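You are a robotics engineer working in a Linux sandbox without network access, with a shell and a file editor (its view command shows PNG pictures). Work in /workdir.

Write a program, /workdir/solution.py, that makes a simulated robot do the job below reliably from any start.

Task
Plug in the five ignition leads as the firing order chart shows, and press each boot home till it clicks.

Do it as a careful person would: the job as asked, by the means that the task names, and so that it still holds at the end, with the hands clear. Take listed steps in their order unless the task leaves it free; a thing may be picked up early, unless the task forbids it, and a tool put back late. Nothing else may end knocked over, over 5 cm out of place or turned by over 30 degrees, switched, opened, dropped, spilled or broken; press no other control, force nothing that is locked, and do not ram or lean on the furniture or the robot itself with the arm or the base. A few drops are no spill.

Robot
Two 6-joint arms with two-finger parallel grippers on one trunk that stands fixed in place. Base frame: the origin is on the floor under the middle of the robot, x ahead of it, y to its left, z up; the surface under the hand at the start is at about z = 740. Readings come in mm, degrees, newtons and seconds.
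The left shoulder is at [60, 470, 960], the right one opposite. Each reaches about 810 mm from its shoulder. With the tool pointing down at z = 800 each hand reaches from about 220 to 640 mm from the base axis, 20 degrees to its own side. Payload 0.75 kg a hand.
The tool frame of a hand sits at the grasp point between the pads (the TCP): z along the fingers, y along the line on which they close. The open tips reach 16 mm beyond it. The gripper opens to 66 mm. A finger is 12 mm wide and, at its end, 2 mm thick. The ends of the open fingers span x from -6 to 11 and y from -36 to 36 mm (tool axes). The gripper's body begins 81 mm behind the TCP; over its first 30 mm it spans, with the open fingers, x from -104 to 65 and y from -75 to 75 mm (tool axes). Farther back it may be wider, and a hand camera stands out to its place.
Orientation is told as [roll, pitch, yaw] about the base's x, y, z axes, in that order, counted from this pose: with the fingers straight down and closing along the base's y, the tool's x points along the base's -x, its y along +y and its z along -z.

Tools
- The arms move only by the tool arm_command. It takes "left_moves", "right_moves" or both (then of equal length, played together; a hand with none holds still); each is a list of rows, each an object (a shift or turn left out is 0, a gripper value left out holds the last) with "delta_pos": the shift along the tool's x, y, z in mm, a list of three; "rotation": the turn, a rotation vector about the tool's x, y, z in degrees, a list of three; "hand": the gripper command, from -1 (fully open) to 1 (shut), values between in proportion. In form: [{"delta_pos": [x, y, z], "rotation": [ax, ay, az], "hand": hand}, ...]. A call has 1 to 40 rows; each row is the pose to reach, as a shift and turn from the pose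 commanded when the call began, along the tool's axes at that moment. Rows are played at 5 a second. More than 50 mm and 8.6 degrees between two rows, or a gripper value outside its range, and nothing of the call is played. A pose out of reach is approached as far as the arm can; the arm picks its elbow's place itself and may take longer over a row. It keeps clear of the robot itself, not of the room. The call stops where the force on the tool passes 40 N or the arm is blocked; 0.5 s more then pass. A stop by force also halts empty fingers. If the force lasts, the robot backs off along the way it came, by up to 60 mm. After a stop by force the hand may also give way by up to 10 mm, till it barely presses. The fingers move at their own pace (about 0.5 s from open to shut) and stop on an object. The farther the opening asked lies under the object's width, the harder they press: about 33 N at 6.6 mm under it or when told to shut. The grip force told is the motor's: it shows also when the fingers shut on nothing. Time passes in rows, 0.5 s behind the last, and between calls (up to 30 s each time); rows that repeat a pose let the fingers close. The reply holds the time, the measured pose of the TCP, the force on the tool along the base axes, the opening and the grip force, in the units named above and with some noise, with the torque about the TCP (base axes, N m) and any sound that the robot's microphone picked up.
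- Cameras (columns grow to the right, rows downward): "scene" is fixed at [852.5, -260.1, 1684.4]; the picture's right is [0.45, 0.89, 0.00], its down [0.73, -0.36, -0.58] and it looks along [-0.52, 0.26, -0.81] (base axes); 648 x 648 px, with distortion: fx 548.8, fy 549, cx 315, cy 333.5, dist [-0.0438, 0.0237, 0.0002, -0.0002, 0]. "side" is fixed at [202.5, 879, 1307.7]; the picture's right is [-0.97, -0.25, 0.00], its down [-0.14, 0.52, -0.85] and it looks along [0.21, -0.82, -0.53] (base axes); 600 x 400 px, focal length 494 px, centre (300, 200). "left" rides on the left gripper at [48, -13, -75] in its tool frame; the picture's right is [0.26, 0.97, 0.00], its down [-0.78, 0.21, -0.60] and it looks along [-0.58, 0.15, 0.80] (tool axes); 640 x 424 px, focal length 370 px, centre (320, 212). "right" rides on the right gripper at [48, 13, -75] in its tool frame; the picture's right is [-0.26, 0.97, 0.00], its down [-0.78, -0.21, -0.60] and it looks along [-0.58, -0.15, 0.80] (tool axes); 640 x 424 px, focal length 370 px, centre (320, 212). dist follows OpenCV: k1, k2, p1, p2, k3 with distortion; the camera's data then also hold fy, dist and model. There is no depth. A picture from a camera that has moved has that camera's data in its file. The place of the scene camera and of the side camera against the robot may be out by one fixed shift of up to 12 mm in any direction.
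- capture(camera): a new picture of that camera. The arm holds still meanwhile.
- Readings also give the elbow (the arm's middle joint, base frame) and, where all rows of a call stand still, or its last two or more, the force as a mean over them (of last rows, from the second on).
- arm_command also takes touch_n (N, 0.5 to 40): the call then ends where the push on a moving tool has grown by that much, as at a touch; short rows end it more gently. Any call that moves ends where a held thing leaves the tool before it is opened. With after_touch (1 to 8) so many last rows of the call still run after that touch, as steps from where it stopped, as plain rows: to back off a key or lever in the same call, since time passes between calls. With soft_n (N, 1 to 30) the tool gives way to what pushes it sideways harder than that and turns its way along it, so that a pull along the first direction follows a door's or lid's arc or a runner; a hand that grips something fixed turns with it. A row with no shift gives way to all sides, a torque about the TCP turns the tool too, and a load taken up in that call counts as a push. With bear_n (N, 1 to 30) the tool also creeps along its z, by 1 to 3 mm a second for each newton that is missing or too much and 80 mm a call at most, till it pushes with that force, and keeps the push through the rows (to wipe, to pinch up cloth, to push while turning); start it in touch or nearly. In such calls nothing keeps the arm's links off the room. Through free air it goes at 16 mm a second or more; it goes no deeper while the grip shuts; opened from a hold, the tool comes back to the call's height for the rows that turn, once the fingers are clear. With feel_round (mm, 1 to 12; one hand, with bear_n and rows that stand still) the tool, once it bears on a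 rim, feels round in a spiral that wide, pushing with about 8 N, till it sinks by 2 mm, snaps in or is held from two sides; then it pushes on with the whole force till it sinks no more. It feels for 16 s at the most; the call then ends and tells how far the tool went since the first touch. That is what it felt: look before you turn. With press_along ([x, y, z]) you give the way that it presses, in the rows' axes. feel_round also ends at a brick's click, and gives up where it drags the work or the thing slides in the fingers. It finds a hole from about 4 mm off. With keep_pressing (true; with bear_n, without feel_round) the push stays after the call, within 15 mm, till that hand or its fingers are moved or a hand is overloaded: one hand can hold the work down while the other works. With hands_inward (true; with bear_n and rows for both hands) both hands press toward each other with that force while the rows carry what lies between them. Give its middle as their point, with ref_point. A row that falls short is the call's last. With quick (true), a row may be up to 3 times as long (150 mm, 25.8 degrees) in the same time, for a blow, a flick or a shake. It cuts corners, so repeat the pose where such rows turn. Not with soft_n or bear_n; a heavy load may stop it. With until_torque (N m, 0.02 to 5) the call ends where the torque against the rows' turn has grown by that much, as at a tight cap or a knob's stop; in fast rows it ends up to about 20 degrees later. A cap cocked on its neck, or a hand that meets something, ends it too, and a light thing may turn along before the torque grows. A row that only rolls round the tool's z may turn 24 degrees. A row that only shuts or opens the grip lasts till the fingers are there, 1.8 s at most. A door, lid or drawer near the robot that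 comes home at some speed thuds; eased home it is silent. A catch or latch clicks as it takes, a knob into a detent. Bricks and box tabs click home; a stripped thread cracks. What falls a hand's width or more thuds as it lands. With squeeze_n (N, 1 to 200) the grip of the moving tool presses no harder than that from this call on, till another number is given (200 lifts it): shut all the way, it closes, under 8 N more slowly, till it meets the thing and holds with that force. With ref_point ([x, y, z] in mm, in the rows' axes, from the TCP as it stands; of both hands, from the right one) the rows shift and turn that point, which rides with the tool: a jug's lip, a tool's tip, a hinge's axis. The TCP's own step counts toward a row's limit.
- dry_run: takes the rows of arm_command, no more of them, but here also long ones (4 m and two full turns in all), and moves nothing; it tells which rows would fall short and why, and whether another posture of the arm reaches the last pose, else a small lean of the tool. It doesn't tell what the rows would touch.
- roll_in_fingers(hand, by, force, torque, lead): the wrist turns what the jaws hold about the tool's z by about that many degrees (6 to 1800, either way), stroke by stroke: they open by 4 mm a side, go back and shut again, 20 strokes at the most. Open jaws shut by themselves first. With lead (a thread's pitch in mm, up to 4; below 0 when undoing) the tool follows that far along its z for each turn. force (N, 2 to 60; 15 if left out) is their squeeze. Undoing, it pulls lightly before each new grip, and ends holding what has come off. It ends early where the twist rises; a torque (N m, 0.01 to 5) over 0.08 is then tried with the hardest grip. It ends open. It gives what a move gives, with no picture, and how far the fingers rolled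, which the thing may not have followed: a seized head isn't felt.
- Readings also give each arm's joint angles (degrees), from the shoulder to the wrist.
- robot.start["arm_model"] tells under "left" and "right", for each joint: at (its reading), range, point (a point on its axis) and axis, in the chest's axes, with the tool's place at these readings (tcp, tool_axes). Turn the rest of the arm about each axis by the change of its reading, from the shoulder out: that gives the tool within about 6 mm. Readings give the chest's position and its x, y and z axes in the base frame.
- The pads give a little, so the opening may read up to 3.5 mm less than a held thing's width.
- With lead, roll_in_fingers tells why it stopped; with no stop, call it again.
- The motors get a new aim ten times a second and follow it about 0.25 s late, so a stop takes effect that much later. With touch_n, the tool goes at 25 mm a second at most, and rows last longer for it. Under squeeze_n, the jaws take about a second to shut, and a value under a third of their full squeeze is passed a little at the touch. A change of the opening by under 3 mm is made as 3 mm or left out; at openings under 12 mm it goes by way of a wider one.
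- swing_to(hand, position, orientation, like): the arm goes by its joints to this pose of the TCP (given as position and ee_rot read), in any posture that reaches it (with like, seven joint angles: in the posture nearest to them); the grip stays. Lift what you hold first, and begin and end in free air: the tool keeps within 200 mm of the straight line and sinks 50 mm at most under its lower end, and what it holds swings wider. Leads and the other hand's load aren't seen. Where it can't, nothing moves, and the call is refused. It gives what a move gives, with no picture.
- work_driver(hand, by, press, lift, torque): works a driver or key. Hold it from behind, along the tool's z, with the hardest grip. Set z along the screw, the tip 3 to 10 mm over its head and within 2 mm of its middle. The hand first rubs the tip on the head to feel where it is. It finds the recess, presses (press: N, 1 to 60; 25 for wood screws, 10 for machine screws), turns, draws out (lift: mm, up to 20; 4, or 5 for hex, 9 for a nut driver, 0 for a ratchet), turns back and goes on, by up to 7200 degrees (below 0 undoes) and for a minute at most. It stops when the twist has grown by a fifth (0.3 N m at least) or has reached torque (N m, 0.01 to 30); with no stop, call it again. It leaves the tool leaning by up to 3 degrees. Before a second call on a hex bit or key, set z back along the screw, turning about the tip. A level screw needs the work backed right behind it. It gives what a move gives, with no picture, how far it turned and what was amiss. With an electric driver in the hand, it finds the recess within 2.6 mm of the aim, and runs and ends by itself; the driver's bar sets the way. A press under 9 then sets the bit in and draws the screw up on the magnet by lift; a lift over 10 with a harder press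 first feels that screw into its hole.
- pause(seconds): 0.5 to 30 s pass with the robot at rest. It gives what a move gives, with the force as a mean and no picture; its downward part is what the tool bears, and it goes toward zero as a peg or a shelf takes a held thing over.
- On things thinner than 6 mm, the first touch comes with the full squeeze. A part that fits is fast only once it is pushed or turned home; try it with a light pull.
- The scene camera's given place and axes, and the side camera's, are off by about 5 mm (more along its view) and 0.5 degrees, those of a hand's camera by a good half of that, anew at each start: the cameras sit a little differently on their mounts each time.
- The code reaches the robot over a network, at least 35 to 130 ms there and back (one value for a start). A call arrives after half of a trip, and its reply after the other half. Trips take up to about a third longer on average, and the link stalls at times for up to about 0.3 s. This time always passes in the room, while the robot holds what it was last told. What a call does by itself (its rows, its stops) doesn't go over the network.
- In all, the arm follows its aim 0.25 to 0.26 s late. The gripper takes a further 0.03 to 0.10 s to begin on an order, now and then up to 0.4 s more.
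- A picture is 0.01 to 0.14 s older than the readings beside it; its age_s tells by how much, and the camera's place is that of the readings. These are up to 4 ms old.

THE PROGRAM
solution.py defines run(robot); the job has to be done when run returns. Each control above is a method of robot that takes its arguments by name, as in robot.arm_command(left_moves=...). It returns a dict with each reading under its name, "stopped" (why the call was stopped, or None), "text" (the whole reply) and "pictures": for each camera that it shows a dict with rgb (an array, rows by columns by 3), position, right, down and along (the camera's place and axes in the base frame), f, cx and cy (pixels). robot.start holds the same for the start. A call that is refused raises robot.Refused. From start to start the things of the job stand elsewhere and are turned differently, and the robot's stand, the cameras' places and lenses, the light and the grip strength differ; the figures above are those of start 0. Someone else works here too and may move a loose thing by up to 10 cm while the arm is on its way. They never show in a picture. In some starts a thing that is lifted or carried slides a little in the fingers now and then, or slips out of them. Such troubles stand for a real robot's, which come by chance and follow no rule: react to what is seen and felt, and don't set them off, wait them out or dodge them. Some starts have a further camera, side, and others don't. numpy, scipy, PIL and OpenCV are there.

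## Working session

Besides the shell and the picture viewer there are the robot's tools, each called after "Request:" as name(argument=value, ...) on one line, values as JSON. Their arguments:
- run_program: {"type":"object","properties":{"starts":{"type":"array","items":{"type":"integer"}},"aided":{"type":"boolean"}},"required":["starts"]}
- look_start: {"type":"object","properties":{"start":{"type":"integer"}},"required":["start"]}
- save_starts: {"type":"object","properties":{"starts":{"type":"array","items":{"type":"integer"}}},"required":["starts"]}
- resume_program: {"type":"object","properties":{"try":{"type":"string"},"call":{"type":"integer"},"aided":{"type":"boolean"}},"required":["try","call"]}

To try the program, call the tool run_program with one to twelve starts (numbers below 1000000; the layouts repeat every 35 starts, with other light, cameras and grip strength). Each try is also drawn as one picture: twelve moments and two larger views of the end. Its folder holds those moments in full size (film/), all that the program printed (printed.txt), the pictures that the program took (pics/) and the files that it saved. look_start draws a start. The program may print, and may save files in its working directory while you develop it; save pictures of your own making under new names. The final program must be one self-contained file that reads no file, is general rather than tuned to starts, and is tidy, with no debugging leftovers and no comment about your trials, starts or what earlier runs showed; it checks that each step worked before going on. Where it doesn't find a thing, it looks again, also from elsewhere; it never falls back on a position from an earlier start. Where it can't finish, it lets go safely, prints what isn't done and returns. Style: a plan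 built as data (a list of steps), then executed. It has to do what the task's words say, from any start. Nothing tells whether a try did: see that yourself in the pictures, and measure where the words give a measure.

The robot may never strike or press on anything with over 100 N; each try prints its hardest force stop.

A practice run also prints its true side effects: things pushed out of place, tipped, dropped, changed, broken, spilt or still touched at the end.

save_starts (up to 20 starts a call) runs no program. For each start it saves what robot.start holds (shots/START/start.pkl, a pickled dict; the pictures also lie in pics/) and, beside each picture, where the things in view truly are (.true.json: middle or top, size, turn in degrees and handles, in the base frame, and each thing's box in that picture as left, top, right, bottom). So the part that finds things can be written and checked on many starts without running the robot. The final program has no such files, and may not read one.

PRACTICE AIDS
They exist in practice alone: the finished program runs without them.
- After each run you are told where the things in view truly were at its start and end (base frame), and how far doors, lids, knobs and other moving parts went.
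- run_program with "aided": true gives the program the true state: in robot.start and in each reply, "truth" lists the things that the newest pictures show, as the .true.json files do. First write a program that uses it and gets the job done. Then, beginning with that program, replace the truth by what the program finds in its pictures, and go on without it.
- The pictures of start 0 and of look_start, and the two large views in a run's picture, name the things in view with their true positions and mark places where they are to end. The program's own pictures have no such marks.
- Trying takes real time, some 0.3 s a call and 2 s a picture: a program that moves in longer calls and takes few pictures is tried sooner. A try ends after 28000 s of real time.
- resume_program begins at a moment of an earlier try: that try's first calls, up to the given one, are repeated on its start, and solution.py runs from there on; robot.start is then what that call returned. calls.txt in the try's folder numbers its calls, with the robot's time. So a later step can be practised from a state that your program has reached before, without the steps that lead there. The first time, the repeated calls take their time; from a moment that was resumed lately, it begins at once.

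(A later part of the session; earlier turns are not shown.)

View /workdir/runs/079_start612/film.png

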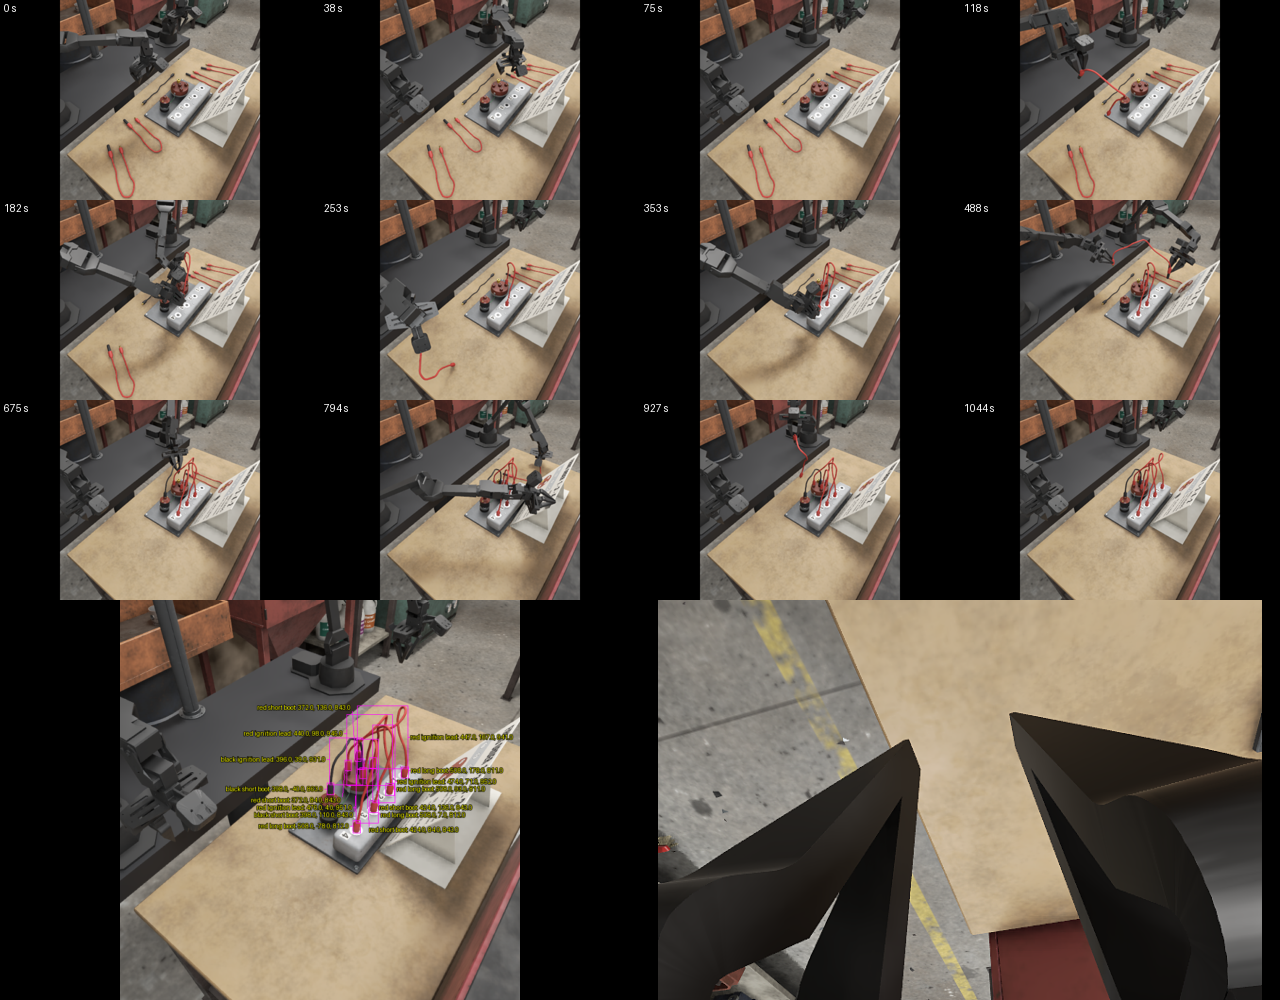

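View /workdir/runs/079_start114/film.png

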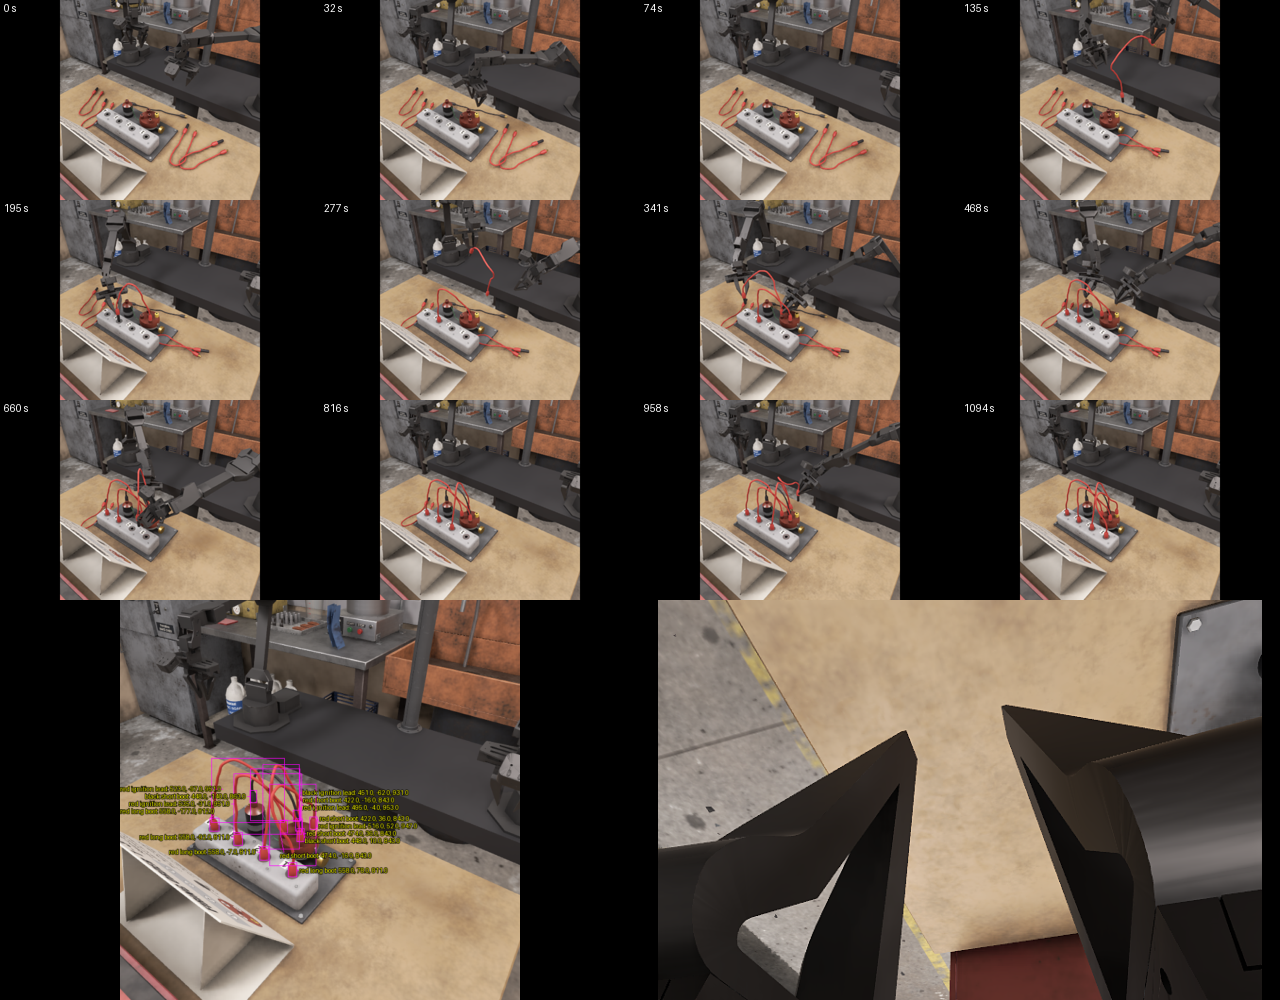

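Request:
run_program(starts=[126,127,129,131,132,133,134,135,136,137,478,647], aided=false)

```text
start 126: the program ran to its end; ended at 1025 s after 517 calls; force stops 0; side effects: none; picture: runs/080_start126/film.png
truly, at the start (base frame, mm): red ignition lead middle [410.0, 503.0, 744.0]; red short boot middle [284.0, 487.0, 748.0], turned 106.0 degrees; red long boot middle [289.0, 439.0, 749.0], turned 108.0 degrees; red ignition lead middle [429.0, 419.0, 744.0]; red short boot middle [314.0, 372.0, 748.0], turned 125.0 degrees; red long boot middle [329.0, 319.0, 749.0], turned 125.0 degrees; red ignition lead middle [432.0, -195.0, 744.0]; red short boot middle [307.0, -180.0, 748.0], turned 94.0 degrees; red long boot middle [299.0, -232.0, 749.0], turned 94.0 degrees; red ignition lead middle [536.0, -348.0, 744.0]; red short boot middle [429.0, -279.0, 748.0], turned 69.0 degrees; red long boot middle [400.0, -324.0, 749.0], turned 68.0 degrees; black ignition lead middle [261.0, 14.0, 744.0]; black short boot middle [280.0, 169.0, 748.0], turned -7.0 degrees; black short boot middle [241.0, -142.0, 748.0], turned 173.0 degrees; firing order chart middle [695.0, 161.0, 873.0], turned -88.0 degrees
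truly, at the end (base frame, mm): red ignition lead middle [445.0, 161.0, 941.0]; red short boot middle [372.0, 136.0, 843.0], turned -100.0 degrees; red long boot middle [508.0, 178.0, 811.0], turned -52.0 degrees; red ignition lead middle [444.0, 100.0, 949.0]; red short boot middle [372.0, 84.0, 843.0], turned 88.0 degrees; red long boot middle [508.0, 93.0, 811.0], turned -83.0 degrees; red ignition lead middle [479.0, 72.0, 953.0]; red short boot middle [424.0, 136.0, 843.0], turned 41.0 degrees; red long boot middle [508.0, 7.0, 811.0], turned 97.0 degrees; red ignition lead middle [469.0, 1.0, 949.0]; red short boot middle [424.0, 84.0, 843.0], turned 108.0 degrees; red long boot middle [508.0, -78.0, 811.0], turned 90.0 degrees; black ignition lead middle [395.0, 40.0, 931.0]; black short boot middle [398.0, 110.0, 843.0], turned -90.0 degrees; black short boot middle [398.0, -40.0, 863.0], turned 99.0 degrees
black lead: the left hand did not close on the boot alone
black lead: the boot sat badly in the right hand
All five leads are plugged in.

start 127: the program ran to its end; ended at 1021 s after 547 calls; force stops 0; side effects: none; picture: runs/080_start127/film.png
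truly, at the start (base frame, mm): red ignition lead middle [457.0, 390.0, 746.0]; red short boot middle [346.0, 453.0, 748.0], turned 71.0 degrees; red long boot middle [323.0, 410.0, 749.0], turned 69.0 degrees; red ignition lead middle [456.0, 324.0, 746.0]; red short boot middle [331.0, 329.0, 748.0], turned 91.0 degrees; red long boot middle [323.0, 286.0, 749.0], turned 95.0 degrees; red ignition lead middle [498.0, -310.0, 744.0]; red short boot middle [408.0, -222.0, 748.0], turned 57.0 degrees; red long boot middle [370.0, -259.0, 749.0], turned 57.0 degrees; red ignition lead middle [397.0, -245.0, 746.0]; red short boot middle [273.0, -238.0, 748.0], turned 97.0 degrees; red long boot middle [268.0, -291.0, 749.0], turned 96.0 degrees; black ignition lead middle [295.0, 36.0, 744.0]; black short boot middle [282.0, 193.0, 748.0], turned 5.0 degrees; black short boot middle [308.0, -120.0, 748.0], turned -175.0 degrees; firing order chart middle [698.0, 36.0, 873.0], turned -82.0 degrees
truly, at the end (base frame, mm): red ignition lead middle [445.0, 96.0, 950.0]; red short boot middle [372.0, 84.0, 843.0], turned 86.0 degrees; red long boot middle [508.0, 93.0, 811.0], turned -83.0 degrees; red ignition lead middle [428.0, 186.0, 927.0]; red short boot middle [372.0, 136.0, 843.0], turned -107.0 degrees; red long boot middle [508.0, 177.0, 811.0], turned 127.0 degrees; red ignition lead middle [469.0, 1.0, 950.0]; red short boot middle [424.0, 84.0, 843.0], turned 106.0 degrees; red long boot middle [508.0, -78.0, 811.0], turned 88.0 degrees; red ignition lead middle [472.0, 73.0, 953.0]; red short boot middle [424.0, 136.0, 843.0], turned 59.0 degrees; red long boot middle [508.0, 7.0, 811.0], turned 97.0 degrees; black ignition lead middle [397.0, 39.0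, 931.0]; black short boot middle [398.0, 110.0, 843.0], turned -53.0 degrees; black short boot middle [398.0, -40.0, 863.0], turned 64.0 degrees
red lead 1: the hanging boot is not to be seen
All five leads are plugged in.

start 129: the program ran to its end; ended at 839 s after 460 calls; force stops 0; side effects: none; picture: runs/080_start129/film.png
truly, at the start (base frame, mm): red ignition lead middle [494.0, 374.0, 744.0]; red short boot middle [407.0, 467.0, 748.0], turned 54.0 degrees; red long boot middle [368.0, 431.0, 749.0], turned 54.0 degrees; red ignition lead middle [434.0, 214.0, 749.0]; red short boot middle [336.0, 275.0, 748.0], turned 52.0 degrees; red long boot middle [295.0, 241.0, 749.0], turned 52.0 degrees; red ignition lead middle [476.0, -296.0, 744.0]; red short boot middle [367.0, -232.0, 748.0], turned 71.0 degrees; red long boot middle [339.0, -277.0, 749.0], turned 71.0 degrees; red ignition lead middle [394.0, -361.0, 744.0]; red short boot middle [268.0, -346.0, 748.0], turned 95.0 degrees; red long boot middle [260.0, -398.0, 749.0], turned 94.0 degrees; black ignition lead middle [277.0, -13.0, 744.0]; black short boot middle [260.0, 143.0, 748.0], turned 6.0 degrees; black short boot middle [294.0, -170.0, 748.0], turned -174.0 degrees
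truly, at the end (base frame, mm): red ignition lead middle [443.0, 45.0, 946.0]; red short boot middle [372.0, 34.0, 843.0], turned -179.0 degrees; red long boot middle [508.0, 43.0, 811.0], turned -83.0 degrees; red ignition lead middle [430.0, 132.0, 946.0]; red short boot middle [372.0, 86.0, 843.0], turned 102.0 degrees; red long boot middle [508.0, 128.0, 811.0], turned -52.0 degrees; red ignition lead middle [467.0, -50.0, 950.0]; red short boot middle [424.0, 34.0, 843.0], turned 110.0 degrees; red long boot middle [508.0, -128.0, 811.0], turned 83.0 degrees; red ignition lead middle [477.0, 23.0, 953.0]; red short boot middle [424.0, 86.0, 843.0], turned 40.0 degrees; red long boot middle [508.0, -43.0, 811.0], turned 97.0 degrees; black ignition lead middle [400.0, -12.0, 931.0]; black short boot middle [398.0, 60.0, 843.0], turned -19.0 degrees; black short boot middle [398.0, -90.0, 863.0], turned 30.0 degrees
All five leads are plugged in.

start 131: the program ran to its end; ended at 831 s after 464 calls; force stops 0; side effects: none; picture: runs/080_start131/film.png
truly, at the start (base frame, mm): red ignition lead middle [521.0, 402.0, 745.0]; red short boot middle [394.0, 411.0, 748.0], turned 99.0 degrees; red long boot middle [390.0, 360.0, 750.0], turned 81.0 degrees; red ignition lead middle [436.0, 331.0, 746.0]; red short boot middle [312.0, 321.0, 748.0], turned 108.0 degrees; red long boot middle [311.0, 268.0, 749.0], turned 106.0 degrees; red ignition lead middle [476.0, -236.0, 744.0]; red short boot middle [350.0, -223.0, 748.0], turned 96.0 degrees; red long boot middle [344.0, -276.0, 749.0], turned 95.0 degrees; red ignition lead middle [448.0, -351.0, 744.0]; red short boot middle [321.0, -347.0, 748.0], turned 99.0 degrees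; red long boot middle [318.0, -400.0, 749.0], turned 99.0 degrees; black ignition lead middle [325.0, 37.0, 744.0]; black short boot middle [294.0, 191.0, 748.0], turned 11.0 degrees; black short boot middle [355.0, -117.0, 748.0], turned -169.0 degrees
truly, at the end (base frame, mm): red ignition lead middle [494.0, 111.0, 941.0]; red short boot middle [422.0, 86.0, 843.0], turned -96.0 degrees; red long boot middle [558.0, 128.0, 811.0], turned -53.0 degrees; red ignition lead middle [492.0, 40.0, 945.0]; red short boot middle [422.0, 34.0, 843.0], turned -147.0 degrees; red long boot middle [558.0, 43.0, 811.0], turned -63.0 degrees; red ignition lead middle [522.0, -47.0, 951.0]; red short boot middle [474.0, 34.0, 843.0], turned 85.0 degrees; red long boot middle [558.0, -127.0, 813.0], turned 82.0 degrees; red ignition lead middle [526.0, 22.0, 951.0]; red short boot middle [474.0, 86.0, 843.0], turned 122.0 degrees; red long boot middle [558.0, -43.0, 811.0], turned 97.0 degrees; black ignition lead middle [451.0, -12.0, 931.0]; black short boot middle [448.0, 60.0, 843.0], turned -14.0 degrees; black short boot middle [448.0, -90.0, 863.0], turned 87.0 degrees
All five leads are plugged in.

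start 132: the program ran to its end; ended at 834 s after 470 calls; force stops 0; side effects: none; picture: runs/080_start132/film.png
truly, at the start (base frame, mm): red ignition lead middle [551.0, 413.0, 744.0]; red short boot middle [425.0, 415.0, 748.0], turned 101.0 degrees; red long boot middle [423.0, 362.0, 749.0], turned 100.0 degrees; red ignition lead middle [513.0, 217.0, 749.0]; red short boot middle [413.0, 280.0, 748.0], turned 57.0 degrees; red long boot middle [374.0, 243.0, 749.0], turned 56.0 degrees; red ignition lead middle [453.0, -233.0, 744.0]; red short boot middle [326.0, -217.0, 748.0], turned 97.0 degrees; red long boot middle [321.0, -270.0, 749.0], turned 97.0 degrees; red ignition lead middle [591.0, -425.0, 744.0]; red short boot middle [467.0, -402.0, 748.0], turned 91.0 degrees; red long boot middle [456.0, -454.0, 749.0], turned 91.0 degrees; black ignition lead middle [303.0, 34.0, 744.0]; black short boot middle [298.0, 190.0, 748.0], turned 2.0 degrees; black short boot middle [307.0, -123.0, 748.0], turned -178.0 degrees; firing order chart middle [749.0, 73.0, 873.0], turned -91.0 degrees
truly, at the end (base frame, mm): red ignition lead middle [491.0, 47.0, 945.0]; red short boot middle [422.0, 34.0, 843.0], turned -176.0 degrees; red long boot middle [558.0, 43.0, 812.0], turned -67.0 degrees; red ignition lead middle [533.0, -36.0, 946.0]; red short boot middle [474.0, 34.0, 843.0], turned 7.0 degrees; red long boot middle [558.0, -128.0, 811.0], turned 87.0 degrees; red ignition lead middle [526.0, 22.0, 952.0]; red short boot middle [474.0, 86.0, 843.0], turned 105.0 degrees; red long boot middle [558.0, -42.0, 811.0], turned 97.0 degrees; red ignition lead middle [495.0, 124.0, 952.0]; red short boot middle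 [422.0, 86.0, 843.0], turned 37.0 degrees; red long boot middle [558.0, 128.0, 811.0], turned -154.0 degrees; black ignition lead middle [449.0, -11.0, 931.0]; black short boot middle [448.0, 60.0, 843.0], turned -15.0 degrees; black short boot middle [448.0, -90.0, 863.0], turned 81.0 degrees
All five leads are plugged in.

start 133: the program ran to its end; ended at 838 s after 451 calls; force stops 0; side effects: none; picture: runs/080_start133/film.png
truly, at the start (base frame, mm): red ignition lead middle [509.0, 590.0, 744.0]; red short boot middle [391.0, 545.0, 748.0], turned 123.0 degrees; red long boot middle [409.0, 494.0, 749.0], turned 122.0 degrees; red ignition lead middle [471.0, 401.0, 744.0]; red short boot middle [345.0, 415.0, 748.0], turned 95.0 degrees; red long boot middle [338.0, 362.0, 749.0], turned 95.0 degrees; red ignition lead middle [424.0, -105.0, 749.0]; red short boot middle [295.0, -120.0, 748.0], turned 125.0 degrees; red long boot middle [315.0, -170.0, 749.0], turned 124.0 degrees; red ignition lead middle [564.0, -301.0, 744.0]; red short boot middle [440.0, -326.0, 748.0], turned 113.0 degrees; red long boot middle [449.0, -379.0, 749.0], turned 113.0 degrees; black ignition lead middle [321.0, 137.0, 744.0]; black short boot middle [294.0, 291.0, 748.0], turned 10.0 degrees; black short boot middle [348.0, -18.0, 748.0], turned -170.0 degrees
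truly, at the end (base frame, mm): red ignition lead middle [488.0, 150.0, 944.0]; red short boot middle [422.0, 134.0, 843.0], turned -146.0 degrees; red long boot middle [558.0, 143.0, 811.0], turned -74.0 degrees; red ignition lead middle [519.0, 110.0, 953.0]; red short boot middle [474.0, 186.0, 843.0], turned -37.0 degrees; red long boot middle [558.0, 57.0, 811.0], turned 122.0 degrees; red ignition lead middle [548.0, 49.0, 941.0]; red short boot middle [474.0, 134.0, 843.0], turned 46.0 degrees; red long boot middle [558.0, -28.0, 811.0], turned 83.0 degrees; red ignition lead middle [498.0, 224.0, 952.0]; red short boot middle [422.0, 186.0, 843.0], turned 65.0 degrees; red long boot middle [558.0, 228.0, 811.0], turned 128.0 degrees; black ignition lead middle [452.0, 88.0, 931.0]; black short boot middle [448.0, 160.0, 843.0], turned -1.0 degrees; black short boot middle [448.0, 10.0, 863.0], turned 114.0 degrees
red lead 1: the boot has slid in the left hand
All five leads are plugged in.

start 134: the program ran to its end; ended at 926 s after 500 calls; force stops 0; side effects: none; picture: runs/080_start134/film.png
truly, at the start (base frame, mm): red ignition lead middle [570.0, 541.0, 744.0]; red short boot middle [445.0, 526.0, 748.0], turned 108.0 degrees; red long boot middle [450.0, 473.0, 749.0], turned 110.0 degrees; red ignition lead middle [506.0, 439.0, 744.0]; red short boot middle [384.0, 402.0, 748.0], turned 119.0 degrees; red long boot middle [400.0, 351.0, 749.0], turned 119.0 degrees; red ignition lead middle [433.0, -158.0, 744.0]; red short boot middle [307.0, -150.0, 748.0], turned 98.0 degrees; red long boot middle [302.0, -203.0, 749.0], turned 97.0 degrees; red ignition lead middle [494.0, -387.0, 744.0]; red short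 boot middle [393.0, -310.0, 748.0], turned 64.0 degrees; red long boot middle [360.0, -352.0, 749.0], turned 64.0 degrees; black ignition lead middle [318.0, 93.0, 744.0]; black short boot middle [360.0, 244.0, 748.0], turned -15.0 degrees; black short boot middle [276.0, -58.0, 748.0], turned 164.0 degrees
truly, at the end (base frame, mm): red ignition lead middle [491.0, 214.0, 942.0]; red short boot middle [422.0, 186.0, 843.0], turned -112.0 degrees; red long boot middle [558.0, 228.0, 811.0], turned -53.0 degrees; red ignition lead middle [488.0, 146.0, 945.0]; red short boot middle [422.0, 133.0, 843.0], turned -141.0 degrees; red long boot middle [558.0, 143.0, 811.0], turned -75.0 degrees; red ignition lead middle [520.0, 51.0, 950.0]; red short boot middle [474.0, 134.0, 843.0], turned 96.0 degrees; red long boot middle [558.0, -28.0, 811.0], turned 82.0 degrees; red ignition lead middle [522.0, 120.0, 952.0]; red short boot middle [474.0, 186.0, 843.0], turned 104.0 degrees; red long boot middle [558.0, 57.0, 811.0], turned 86.0 degrees; black ignition lead middle [453.0, 89.0, 931.0]; black short boot middle [448.0, 160.0, 843.0], turned 2.0 degrees; black short boot middle [448.0, 10.0, 863.0], turned 96.0 degrees
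All five leads are plugged in.

start 135: the program ran to its end; ended at 939 s after 492 calls; force stops 0; side effects: none; picture: runs/080_start135/film.png
truly, at the start (base frame, mm): red ignition lead middle [512.0, 433.0, 744.0]; red short boot middle [387.0, 453.0, 748.0], turned 93.0 degrees; red long boot middle [378.0, 401.0, 749.0], turned 93.0 degrees; red ignition lead middle [414.0, 373.0, 747.0]; red short boot middle [287.0, 349.0, 748.0], turned 121.0 degrees; red long boot middle [304.0, 298.0, 749.0], turned 121.0 degrees; red ignition lead middle [558.0, -190.0, 744.0]; red short boot middle [431.0, -194.0, 748.0], turned 107.0 degrees; red long boot middle [434.0, -247.0, 749.0], turned 106.0 degrees; red ignition lead middle [499.0, -477.0, 744.0]; red short boot middle [414.0, -383.0, 748.0], turned 54.0 degrees; red long boot middle [374.0, -418.0, 749.0], turned 54.0 degrees; black ignition lead middle [357.0, 56.0, 744.0]; black short boot middle [361.0, 213.0, 748.0], turned -1.0 degrees; black short boot middle [353.0, -101.0, 748.0], turned 178.0 degrees
truly, at the end (base frame, mm): red ignition lead middle [488.0, 167.0, 942.0]; red short boot middle [422.0, 136.0, 843.0], turned -130.0 degrees; red long boot middle [558.0, 178.0, 811.0], turned -53.0 degrees; red ignition lead middle [493.0, 112.0, 938.0]; red short boot middle [422.0, 84.0, 843.0], turned -122.0 degrees; red long boot middle [558.0, 92.0, 812.0], turned -71.0 degrees; red ignition lead middle [528.0, 3.0, 950.0]; red short boot middle [474.0, 84.0, 843.0], turned 84.0 degrees; red long boot middle [558.0, -77.0, 811.0], turned 82.0 degrees; red ignition lead middle [529.0, 73.0, 951.0]; red short boot middle [474.0, 136.0, 843.0], turned 104.0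 degrees; red long boot middle [558.0, 7.0, 811.0], turned 96.0 degrees; black ignition lead middle [452.0, 38.0, 931.0]; black short boot middle [448.0, 110.0, 843.0], turned 0.0 degrees; black short boot middle [448.0, -40.0, 863.0], turned 49.0 degrees
black lead: the boot slipped out of the right hand
All five leads are plugged in.

start 136: the program ran to its end; ended at 904 s after 560 calls; force stops 13, the hardest at 63 N; side effects: spark lead is still touched; picture: runs/080_start136/film.png
truly, at the start (base frame, mm): red ignition lead middle [411.0, 387.0, 744.0]; red short boot middle [289.0, 354.0, 748.0], turned 117.0 degrees; red long boot middle [302.0, 302.0, 749.0], turned 117.0 degrees; red ignition lead middle [524.0, 199.0, 744.0]; red short boot middle [397.0, 207.0, 748.0], turned 98.0 degrees; red long boot middle [393.0, 154.0, 749.0], turned 97.0 degrees; red ignition lead middle [495.0, -280.0, 744.0]; red short boot middle [365.0, -281.0, 748.0], turned 114.0 degrees; red long boot middle [374.0, -334.0, 749.0], turned 113.0 degrees; red ignition lead middle [546.0, -388.0, 744.0]; red short boot middle [422.0, -414.0, 748.0], turned 114.0 degrees; red long boot middle [432.0, -467.0, 749.0], turned 113.0 degrees; black ignition lead middle [283.0, 32.0, 744.0]; black short boot middle [277.0, 189.0, 748.0], turned 2.0 degrees; black short boot middle [289.0, -125.0, 748.0], turned -178.0 degrees
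truly, at the end (base frame, mm): red ignition lead middle [533.0, -99.0, 949.0]; red short boot middle [474.0, -16.0, 843.0], turned 7.0 degrees; red long boot middle [558.0, -178.0, 811.0], turned 35.0 degrees; red ignition lead middle [524.0, 199.0, 744.0]; red short boot middle [397.0, 207.0, 748.0], turned 98.0 degrees; red long boot middle [393.0, 154.0, 749.0], turned 97.0 degrees; red ignition lead middle [532.0, -42.0, 951.0]; red short boot middle [474.0, 36.0, 843.0], turned -3.0 degrees; red long boot middle [558.0, -93.0, 811.0], turned 82.0 degrees; red ignition lead middle [441.0, 65.0, 908.0]; red short boot middle [421.0, -14.0, 847.0], turned 100.0 degrees; red long boot middle [557.0, -7.0, 815.0], turned -162.0 degrees; black ignition lead middle [452.0, -62.0, 931.0]; black short boot middle [448.0, 10.0, 843.0], turned 0.0 degrees; black short boot middle [448.0, -140.0, 863.0], turned 63.0 degrees; firing order chart middle [742.0, -7.0, 873.0], turned -81.0 degrees
ed its limit at 40 N (the readings are from after the stop); the commanded pose is now the measured one
the hands: the left arm was stopped: stopped in row 4 (left hand): the force on the tool passed its limit at 40 N (the readings are from after the stop); the commanded pose is now the measured one
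the hands: the left arm was stopped: stopped in row 3 (left hand): the force on the tool passed its limit at 40 N (the readings are from after the stop); the commanded pose is now the measured one
the hands: the left arm was stopped: stopped in row 3 (left hand): the force on the tool passed its limit at 52 N (the readings are from after the stop); the commanded pose is now the measured one
the hands: the left arm was stopped: stopped in row 3 (left hand): the force on the tool passed its limit at 57 N (the readings are from after the stop); the commanded pose is now the measured one
the hands: the left arm was stopped: stopped in row 3 (left hand): the force on the tool passed its limit at 48 N (the readings are from after the stop); the commanded pose is now the measured one
the hands: the left arm was stopped: stopped in row 3 (left hand): the force on the tool passed its limit at 63 N (the readings are from after the stop); the commanded pose is now the measured one
the hands: the left arm was stopped: stopped in row 3 (left hand): the force on the tool passed its limit at 57 N (the readings are from after the stop); the commanded pose is now the measured one
the hands: the left arm was stopped: stopped in row 3 (left hand): the force on the tool passed its limit at 51 N (the readings are from after the stop); the commanded pose is now the measured one
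the hands: the left arm was stopped: stopped in row 3 (left hand): the force on the tool passed its limit at 53 N (the readings are from after the stop); the commanded pose is now the measured one
the hands: the left arm was stopped: stopped in row 3 (left hand): the force on the tool passed its limit at 54 N (the readings are from after the stop); the commanded pose is now the measured one
the hands: the left arm was stopped: stopped in row 3 (left hand): the force on the tool passed its limit at 59 N (the readings are from after the stop); the commanded pose is now the measured one
the hands: the left arm was stopped: stopped in row 3 (left hand): the force on the tool passed its limit at 59 N (the readings are from after the stop); the commanded pose is now the measured one
Not plugged in: well 1, tower 1

start 137: the program ran to its end; ended at 836 s after 449 calls; force stops 0; side effects: none; picture: runs/080_start137/film.png
truly, at the start (base frame, mm): red ignition lead middle [444.0, 455.0, 744.0]; red short boot middle [318.0, 461.0, 748.0], turned 99.0 degrees; red long boot middle [314.0, 407.0, 749.0], turned 99.0 degrees; red ignition lead middle [429.0, 218.0, 748.0]; red short boot middle [321.0, 275.0, 748.0], turned 67.0 degrees; red long boot middle [289.0, 232.0, 749.0], turned 66.0 degrees; red ignition lead middle [407.0, -266.0, 744.0]; red short boot middle [287.0, -226.0, 748.0], turned 83.0 degrees; red long boot middle [269.0, -276.0, 749.0], turned 83.0 degrees; red ignition lead middle [490.0, -368.0, 744.0]; red short boot middle [371.0, -412.0, 748.0], turned 122.0 degrees; red long boot middle [389.0, -463.0, 749.0], turned 122.0 degrees; black ignition lead middle [296.0, -12.0, 744.0]; black short boot middle [274.0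, 144.0, 748.0], turned 8.0 degrees; black short boot middle [317.0, -168.0, 748.0], turned -172.0 degrees; firing order chart middle [693.0, -128.0, 873.0], turned -93.0 degrees
truly, at the end (base frame, mm): red ignition lead middle [442.0, 49.0, 946.0]; red short boot middle [372.0, 34.0, 843.0], turned 163.0 degrees; red long boot middle [508.0, 43.0, 811.0], turned -83.0 degrees; red ignition lead middle [485.0, -39.0, 947.0]; red short boot middle [424.0, 34.0, 843.0], turned 22.0 degrees; red long boot middle [508.0, -128.0, 811.0], turned 78.0 degrees; red ignition lead middle [472.0, 19.0, 951.0]; red short boot middle [424.0, 86.0, 843.0], turned 127.0 degrees; red long boot middle [508.0, -43.0, 811.0], turned 98.0 degrees; red ignition lead middle [438.0, 132.0, 946.0]; red short boot middle [372.0, 86.0, 843.0], turned 38.0 degrees; red long boot middle [508.0, 128.0, 811.0], turned -64.0 degrees; black ignition lead middle [399.0, -11.0, 931.0]; black short boot middle [398.0, 60.0, 843.0], turned -11.0 degrees; black short boot middle [398.0, -90.0, 863.0], turned 60.0 degrees
All five leads are plugged in.

start 478: the program ran to its end; ended at 1086 s after 570 calls; force stops 0; side effects: none; picture: runs/080_start478/film.png
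truly, at the start (base frame, mm): red ignition lead middle [476.0, 381.0, 744.0]; red short boot middle [355.0, 344.0, 748.0], turned 119.0 degrees; red long boot middle [369.0, 293.0, 749.0], turned 118.0 degrees; red ignition lead middle [408.0, 282.0, 745.0]; red short boot middle [288.0, 266.0, 748.0], turned 103.0 degrees; red long boot middle [288.0, 213.0, 749.0], turned 102.0 degrees; red ignition lead middle [496.0, -314.0, 747.0]; red short boot middle [378.0, -271.0, 748.0], turned 80.0 degrees; red long boot middle [358.0, -319.0, 749.0], turned 83.0 degrees; red ignition lead middle [389.0, -480.0, 744.0]; red short boot middle [278.0, -419.0, 748.0], turned 73.0 degrees; red long boot middle [251.0, -466.0, 749.0], turned 72.0 degrees; black ignition lead middle [240.0, -135.0, 744.0]; black short boot middle [239.0, 22.0, 748.0], turned 0.0 degrees; black short boot middle [241.0, -292.0, 748.0], turned -180.0 degrees; firing order chart middle [667.0, -108.0, 873.0], turned -89.0 degrees
truly, at the end (base frame, mm): red ignition lead middle [446.0, 6.0, 948.0]; red short boot middle [372.0, -16.0, 843.0], turned 42.0 degrees; red long boot middle [508.0, -7.0, 811.0], turned -68.0 degrees; red ignition lead middle [490.0, -83.0, 948.0]; red short boot middle [424.0, -16.0, 843.0], turned 7.0 degrees; red long boot middle [508.0, -177.0, 812.0], turned 85.0 degrees; red ignition lead middle [436.0, 75.0, 950.0]; red short boot middle [372.0, 36.0, 843.0], turned 31.0 degrees; red long boot middle [508.0, 78.0, 811.0], turned -82.0 degrees; red ignition lead middle [480.0, -26.0, 953.0]; red short boot middle [424.0, 36.0, 843.0], turned 38.0 degrees; red long boot middle [508.0, -92.0, 812.0], turned 82.0 degrees; black ignition lead middle [398.0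, -60.0, 931.0]; black short boot middle [398.0, 10.0, 843.0], turned 14.0 degrees; black short boot middle [398.0, -140.0, 863.0], turned 75.0 degrees
All five leads are plugged in.

start 647: the program ran to its end; ended at 1065 s after 536 calls; force stops 0; side effects: none; picture: runs/080_start647/film.png
truly, at the start (base frame, mm): red ignition lead middle [531.0, 514.0, 744.0]; red short boot middle [405.0, 499.0, 748.0], turned 108.0 degrees; red long boot middle [410.0, 446.0, 749.0], turned 108.0 degrees; red ignition lead middle [498.0, 339.0, 746.0]; red short boot middle [374.0, 363.0, 748.0], turned 91.0 degrees; red long boot middle [363.0, 311.0, 749.0], turned 90.0 degrees; red ignition lead middle [442.0, -242.0, 744.0]; red short boot middle [326.0, -193.0, 748.0], turned 79.0 degrees; red long boot middle [304.0, -242.0, 749.0], turned 78.0 degrees; red ignition lead middle [477.0, -457.0, 744.0]; red short boot middle [382.0, -374.0, 748.0], turned 60.0 degrees; red long boot middle [346.0, -413.0, 749.0], turned 60.0 degrees; black ignition lead middle [268.0, 86.0, 744.0]; black short boot middle [263.0, 243.0, 748.0], turned 2.0 degrees; black short boot middle [274.0, -71.0, 748.0], turned -178.0 degrees; firing order chart middle [668.0, 144.0, 874.0], turned -89.0 degrees
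truly, at the end (base frame, mm): red ignition lead middle [445.0, 99.0, 950.0]; red short boot middle [372.0, 84.0, 843.0], turned 73.0 degrees; red long boot middle [508.0, 93.0, 811.0], turned -82.0 degrees; red ignition lead middle [450.0, 164.0, 941.0]; red short boot middle [372.0, 136.0, 843.0], turned -124.0 degrees; red long boot middle [508.0, 178.0, 811.0], turned -53.0 degrees; red ignition lead middle [477.0, 73.0, 953.0]; red short boot middle [424.0, 136.0, 843.0], turned 44.0 degrees; red long boot middle [508.0, 7.0, 811.0], turned 97.0 degrees; red ignition lead middle [477.0, 4.0, 950.0]; red short boot middle [424.0, 84.0, 843.0], turned 47.0 degrees; red long boot middle [508.0, -78.0, 811.0], turned 89.0 degrees; black ignition lead middle [395.0, 39.0, 931.0]; black short boot middle [398.0, 110.0, 843.0], turned -16.0 degrees; black short boot middle [398.0, -40.0, 863.0], turned 146.0 degrees
All five leads are plugged in.
```

View /workdir/runs/080_start136/film.png

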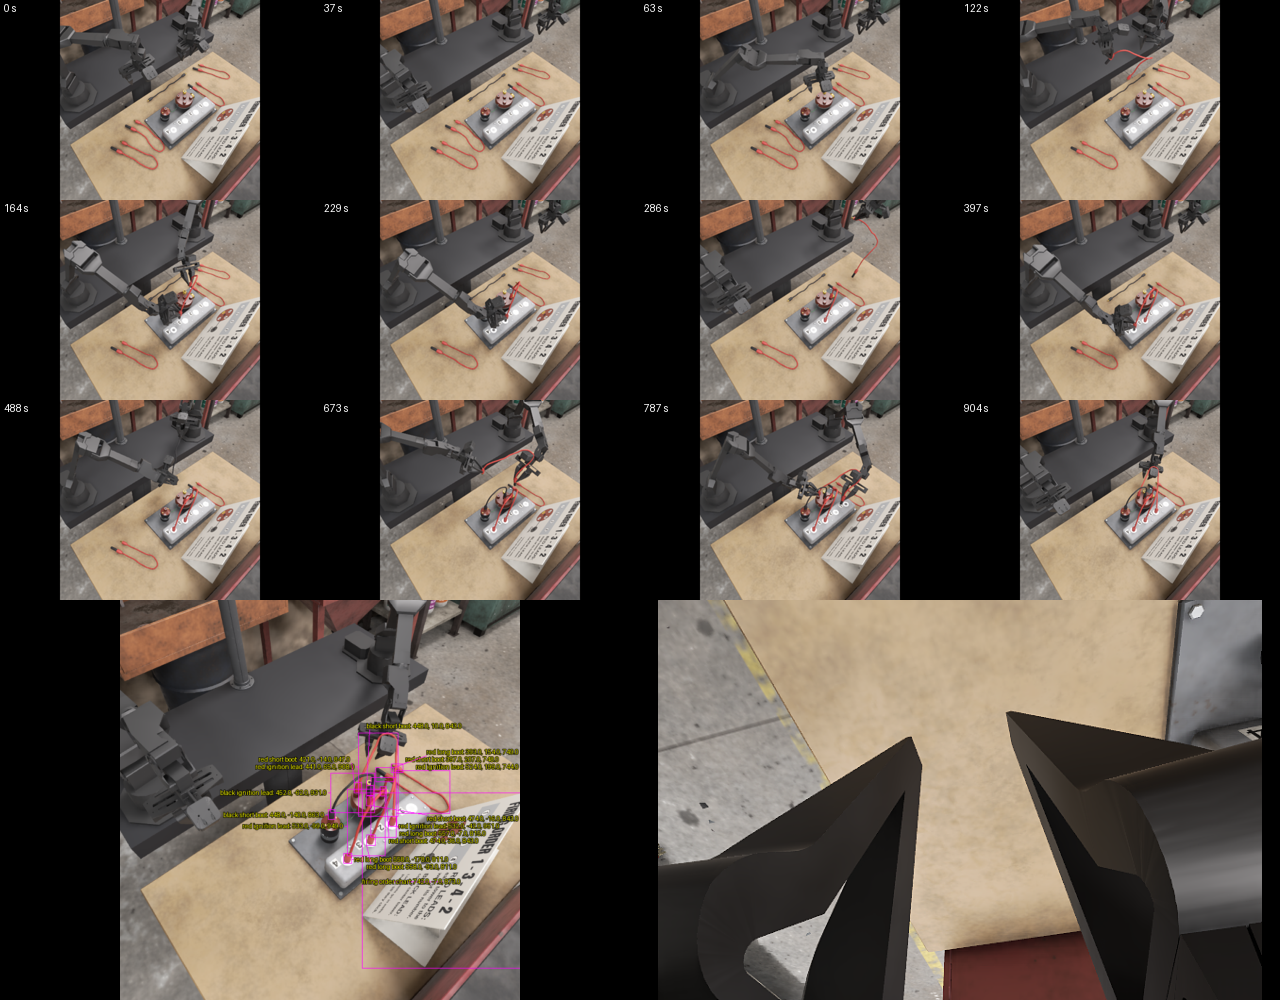

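```bash
cd /workdir; cat runs/080_start136/printed.txt | cut -c1-200; tail -n 150 runs/080_start136/calls.txt | cut -c1-220; ls runs/080_start136/pics | tail -30; ls runs/080_start136/film
```

```text
red lead 4: the boot has slid in the left hand
red lead 2: the right arm was stopped: stopped in row 34 (left hand): the arm was blocked; the commanded pose is now the measured one
red lead 2: the right arm was stopped: stopped in row 6 (left hand): the arm was blocked; the commanded pose is now the measured one
red lead 2: the right arm was stopped: stopped in row 6 (left hand): the arm was blocked; the commanded pose is now the measured one
red lead 2: the boot has slid in the right hand
red lead 2: the boot has slid in the right hand
red lead 2: the boot does not find tower 2
red lead 2: the left arm was stopped: stopped in row 5 (left hand): the force on the tool passed its limit at 40 N (the readings are from after the stop); the commanded pose is now the measured one
the hands: the left arm was stopped: stopped in row 4 (left hand): the force on the tool passed its limit at 40 N (the readings are from after the stop); the commanded pose is now the measured one
the hands: the left arm was stopped: stopped in row 3 (left hand): the force on the tool passed its limit at 40 N (the readings are from after the stop); the commanded pose is now the measured one
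the hands: the left arm was stopped: stopped in row 3 (left hand): the force on the tool passed its limit at 52 N (the readings are from after the stop); the commanded pose is now the measured one
the hands: the left arm was stopped: stopped in row 3 (left hand): the force on the tool passed its limit at 57 N (the readings are from after the stop); the commanded pose is now the measured one
the hands: the left arm was stopped: stopped in row 3 (left hand): the force on the tool passed its limit at 48 N (the readings are from after the stop); the commanded pose is now the measured one
the hands: the left arm was stopped: stopped in row 3 (left hand): the force on the tool passed its limit at 63 N (the readings are from after the stop); the commanded pose is now the measured one
the hands: the left arm was stopped: stopped in row 3 (left hand): the force on the tool passed its limit at 57 N (the readings are from after the stop); the commanded pose is now the measured one
the hands: the left arm was stopped: stopped in row 3 (left hand): the force on the tool passed its limit at 51 N (the readings are from after the stop); the commanded pose is now the measured one
the hands: the left arm was stopped: stopped in row 3 (left hand): the force on the tool passed its limit at 53 N (the readings are from after the stop); the commanded pose is now the measured one
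the hands: the left arm was stopped: stopped in row 3 (left hand): the force on the tool passed its limit at 54 N (the readings are from after the stop); the commanded pose is now the measured one
the hands: the left arm was stopped: stopped in row 3 (left hand): the force on the tool passed its limit at 59 N (the readings are from after the stop); the commanded pose is now the measured one
the hands: the left arm was stopped: stopped in row 3 (left hand): the force on the tool passed its limit at 59 N (the readings are from after the stop); the commanded pose is now the measured one
Not plugged in: well 1, tower 1
411 717.1 s arm_command
412 718.5 s arm_command
413 719.6 s arm_command
414 720.8 s arm_command
415 721.9 s arm_command
416 723.3 s arm_command
417 724.6 s arm_command
418 726.0 s arm_command
419 726.0 s capture
420 727.6 s arm_command
421 728.9 s arm_command
422 730.3 s arm_command
423 731.6 s arm_command
424 733.0 s arm_command
425 734.3 s arm_command
426 735.5 s arm_command
427 736.6 s arm_command
428 737.8 s arm_command
429 739.0 s arm_command
430 740.1 s arm_command
431 741.2 s arm_command
432 742.6 s arm_command
433 743.9 s arm_command
434 745.3 s arm_command
435 745.3 s capture
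436 746.9 s arm_command
437 748.2 s arm_command
438 749.6 s arm_command
439 750.7 s arm_command
440 751.9 s arm_command
441 753.0 s arm_command
442 754.2 s arm_command
443 755.3 s arm_command
444 756.5 s arm_command
445 757.8 s arm_command
446 759.2 s arm_command
447 759.2 s capture
448 760.8 s arm_command
449 762.1 s arm_command
450 763.5 s arm_command
451 764.6 s arm_command
452 765.8 s arm_command
453 766.9 s arm_command
454 768.1 s arm_command
455 769.2 s arm_command
456 770.4 s arm_command
457 771.7 s arm_command
458 773.1 s arm_command
459 773.1 s capture
460 774.7 s arm_command
461 775.8 s arm_command
462 777.0 s arm_command
463 778.1 s arm_command
464 779.3 s arm_command
465 780.5 s arm_command
466 781.6 s arm_command
467 783.0 s arm_command
468 784.3 s arm_command
469 784.3 s capture
470 785.9 s arm_command
471 787.2 s arm_command
472 788.6 s arm_command
473 789.9 s arm_command
474 791.3 s arm_command
475 792.4 s arm_command
476 793.6 s arm_command
477 794.7 s arm_command
478 795.9 s arm_command
479 797.0 s arm_command
480 798.2 s arm_command
481 799.4 s arm_command
482 800.7 s arm_command
483 802.0 s arm_command
484 802.1 s capture
485 803.6 s arm_command
486 805.0 s arm_command
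487 806.1 s arm_command
488 807.3 s arm_command
489 808.4 s arm_command
490 809.6 s arm_command
491 810.7 s arm_command
492 811.9 s arm_command
493 813.2 s arm_command
494 814.6 s arm_command
495 814.6 s capture
496 816.2 s arm_command
497 817.4 s arm_command
498 818.5 s arm_command
499 819.6 s arm_command
500 820.8 s arm_command
501 822.0 s arm_command
502 823.1 s arm_command
503 824.4 s arm_command
504 825.8 s arm_command
505 825.8 s capture
506 826.2 s capture
507 829.7 s arm_command
508 831.2 s arm_command
509 831.3 s capture
510 832.8 s arm_command
511 834.0 s arm_command
512 835.1 s arm_command
513 836.3 s arm_command
514 837.4 s arm_command
515 838.6 s arm_command
516 839.7 s arm_command
517 840.9 s arm_command
518 842.0 s arm_command
519 843.0 s arm_command
520 844.7 s arm_command
521 846.3 s arm_command
522 854.3 s arm_command
523 855.9 s arm_command
524 857.2 s arm_command
525 857.3 s capture
526 858.9 s arm_command
527 860.4 s arm_command
528 861.9 s arm_command
529 863.2 s arm_command
530 864.5 s arm_command
531 866.0 s arm_command
532 867.2 s arm_command
533 868.3 s arm_command
534 869.5 s arm_command
535 870.6 s arm_command
536 871.8 s arm_command
537 872.9 s arm_command
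538 874.1 s arm_command
539 875.3 s arm_command
540 876.5 s arm_command
541 877.6 s arm_command
542 878.8 s arm_command
543 879.9 s arm_command
544 881.1 s arm_command
545 882.0 s arm_command
546 883.6 s arm_command
547 885.1 s arm_command
548 886.7 s arm_command
549 888.0 s arm_command
550 889.2 s arm_command
551 890.3 s arm_command
552 891.8 s arm_command
553 893.5 s arm_command
554 894.9 s arm_command
555 896.5 s arm_command
556 898.0 s arm_command
557 899.5 s arm_command
558 900.8 s arm_command
559 902.4 s arm_command
560 903.8 s arm_command
445_right.json
445_right.png
447_left.json
447_left.png
448_right.json
448_right.png
452_right.json
452_right.png
466_right.json
466_right.png
482_right.json
482_right.png
495_right.json
495_right.png
507_right.json
507_right.png
517_right.json
517_right.png
533_right.json
533_right.png
544_right.json
544_right.png
554_left.json
554_left.png
555_right.json
555_right.png
559_right.json
559_right.png
575_left.json
575_left.png
00_0s.png
01_37s.png
02_63s.png
03_122s.png
04_164s.png
05_229s.png
06_286s.png
07_397s.png
08_488s.png
09_673s.png
10_787s.png
11_904s.png
```

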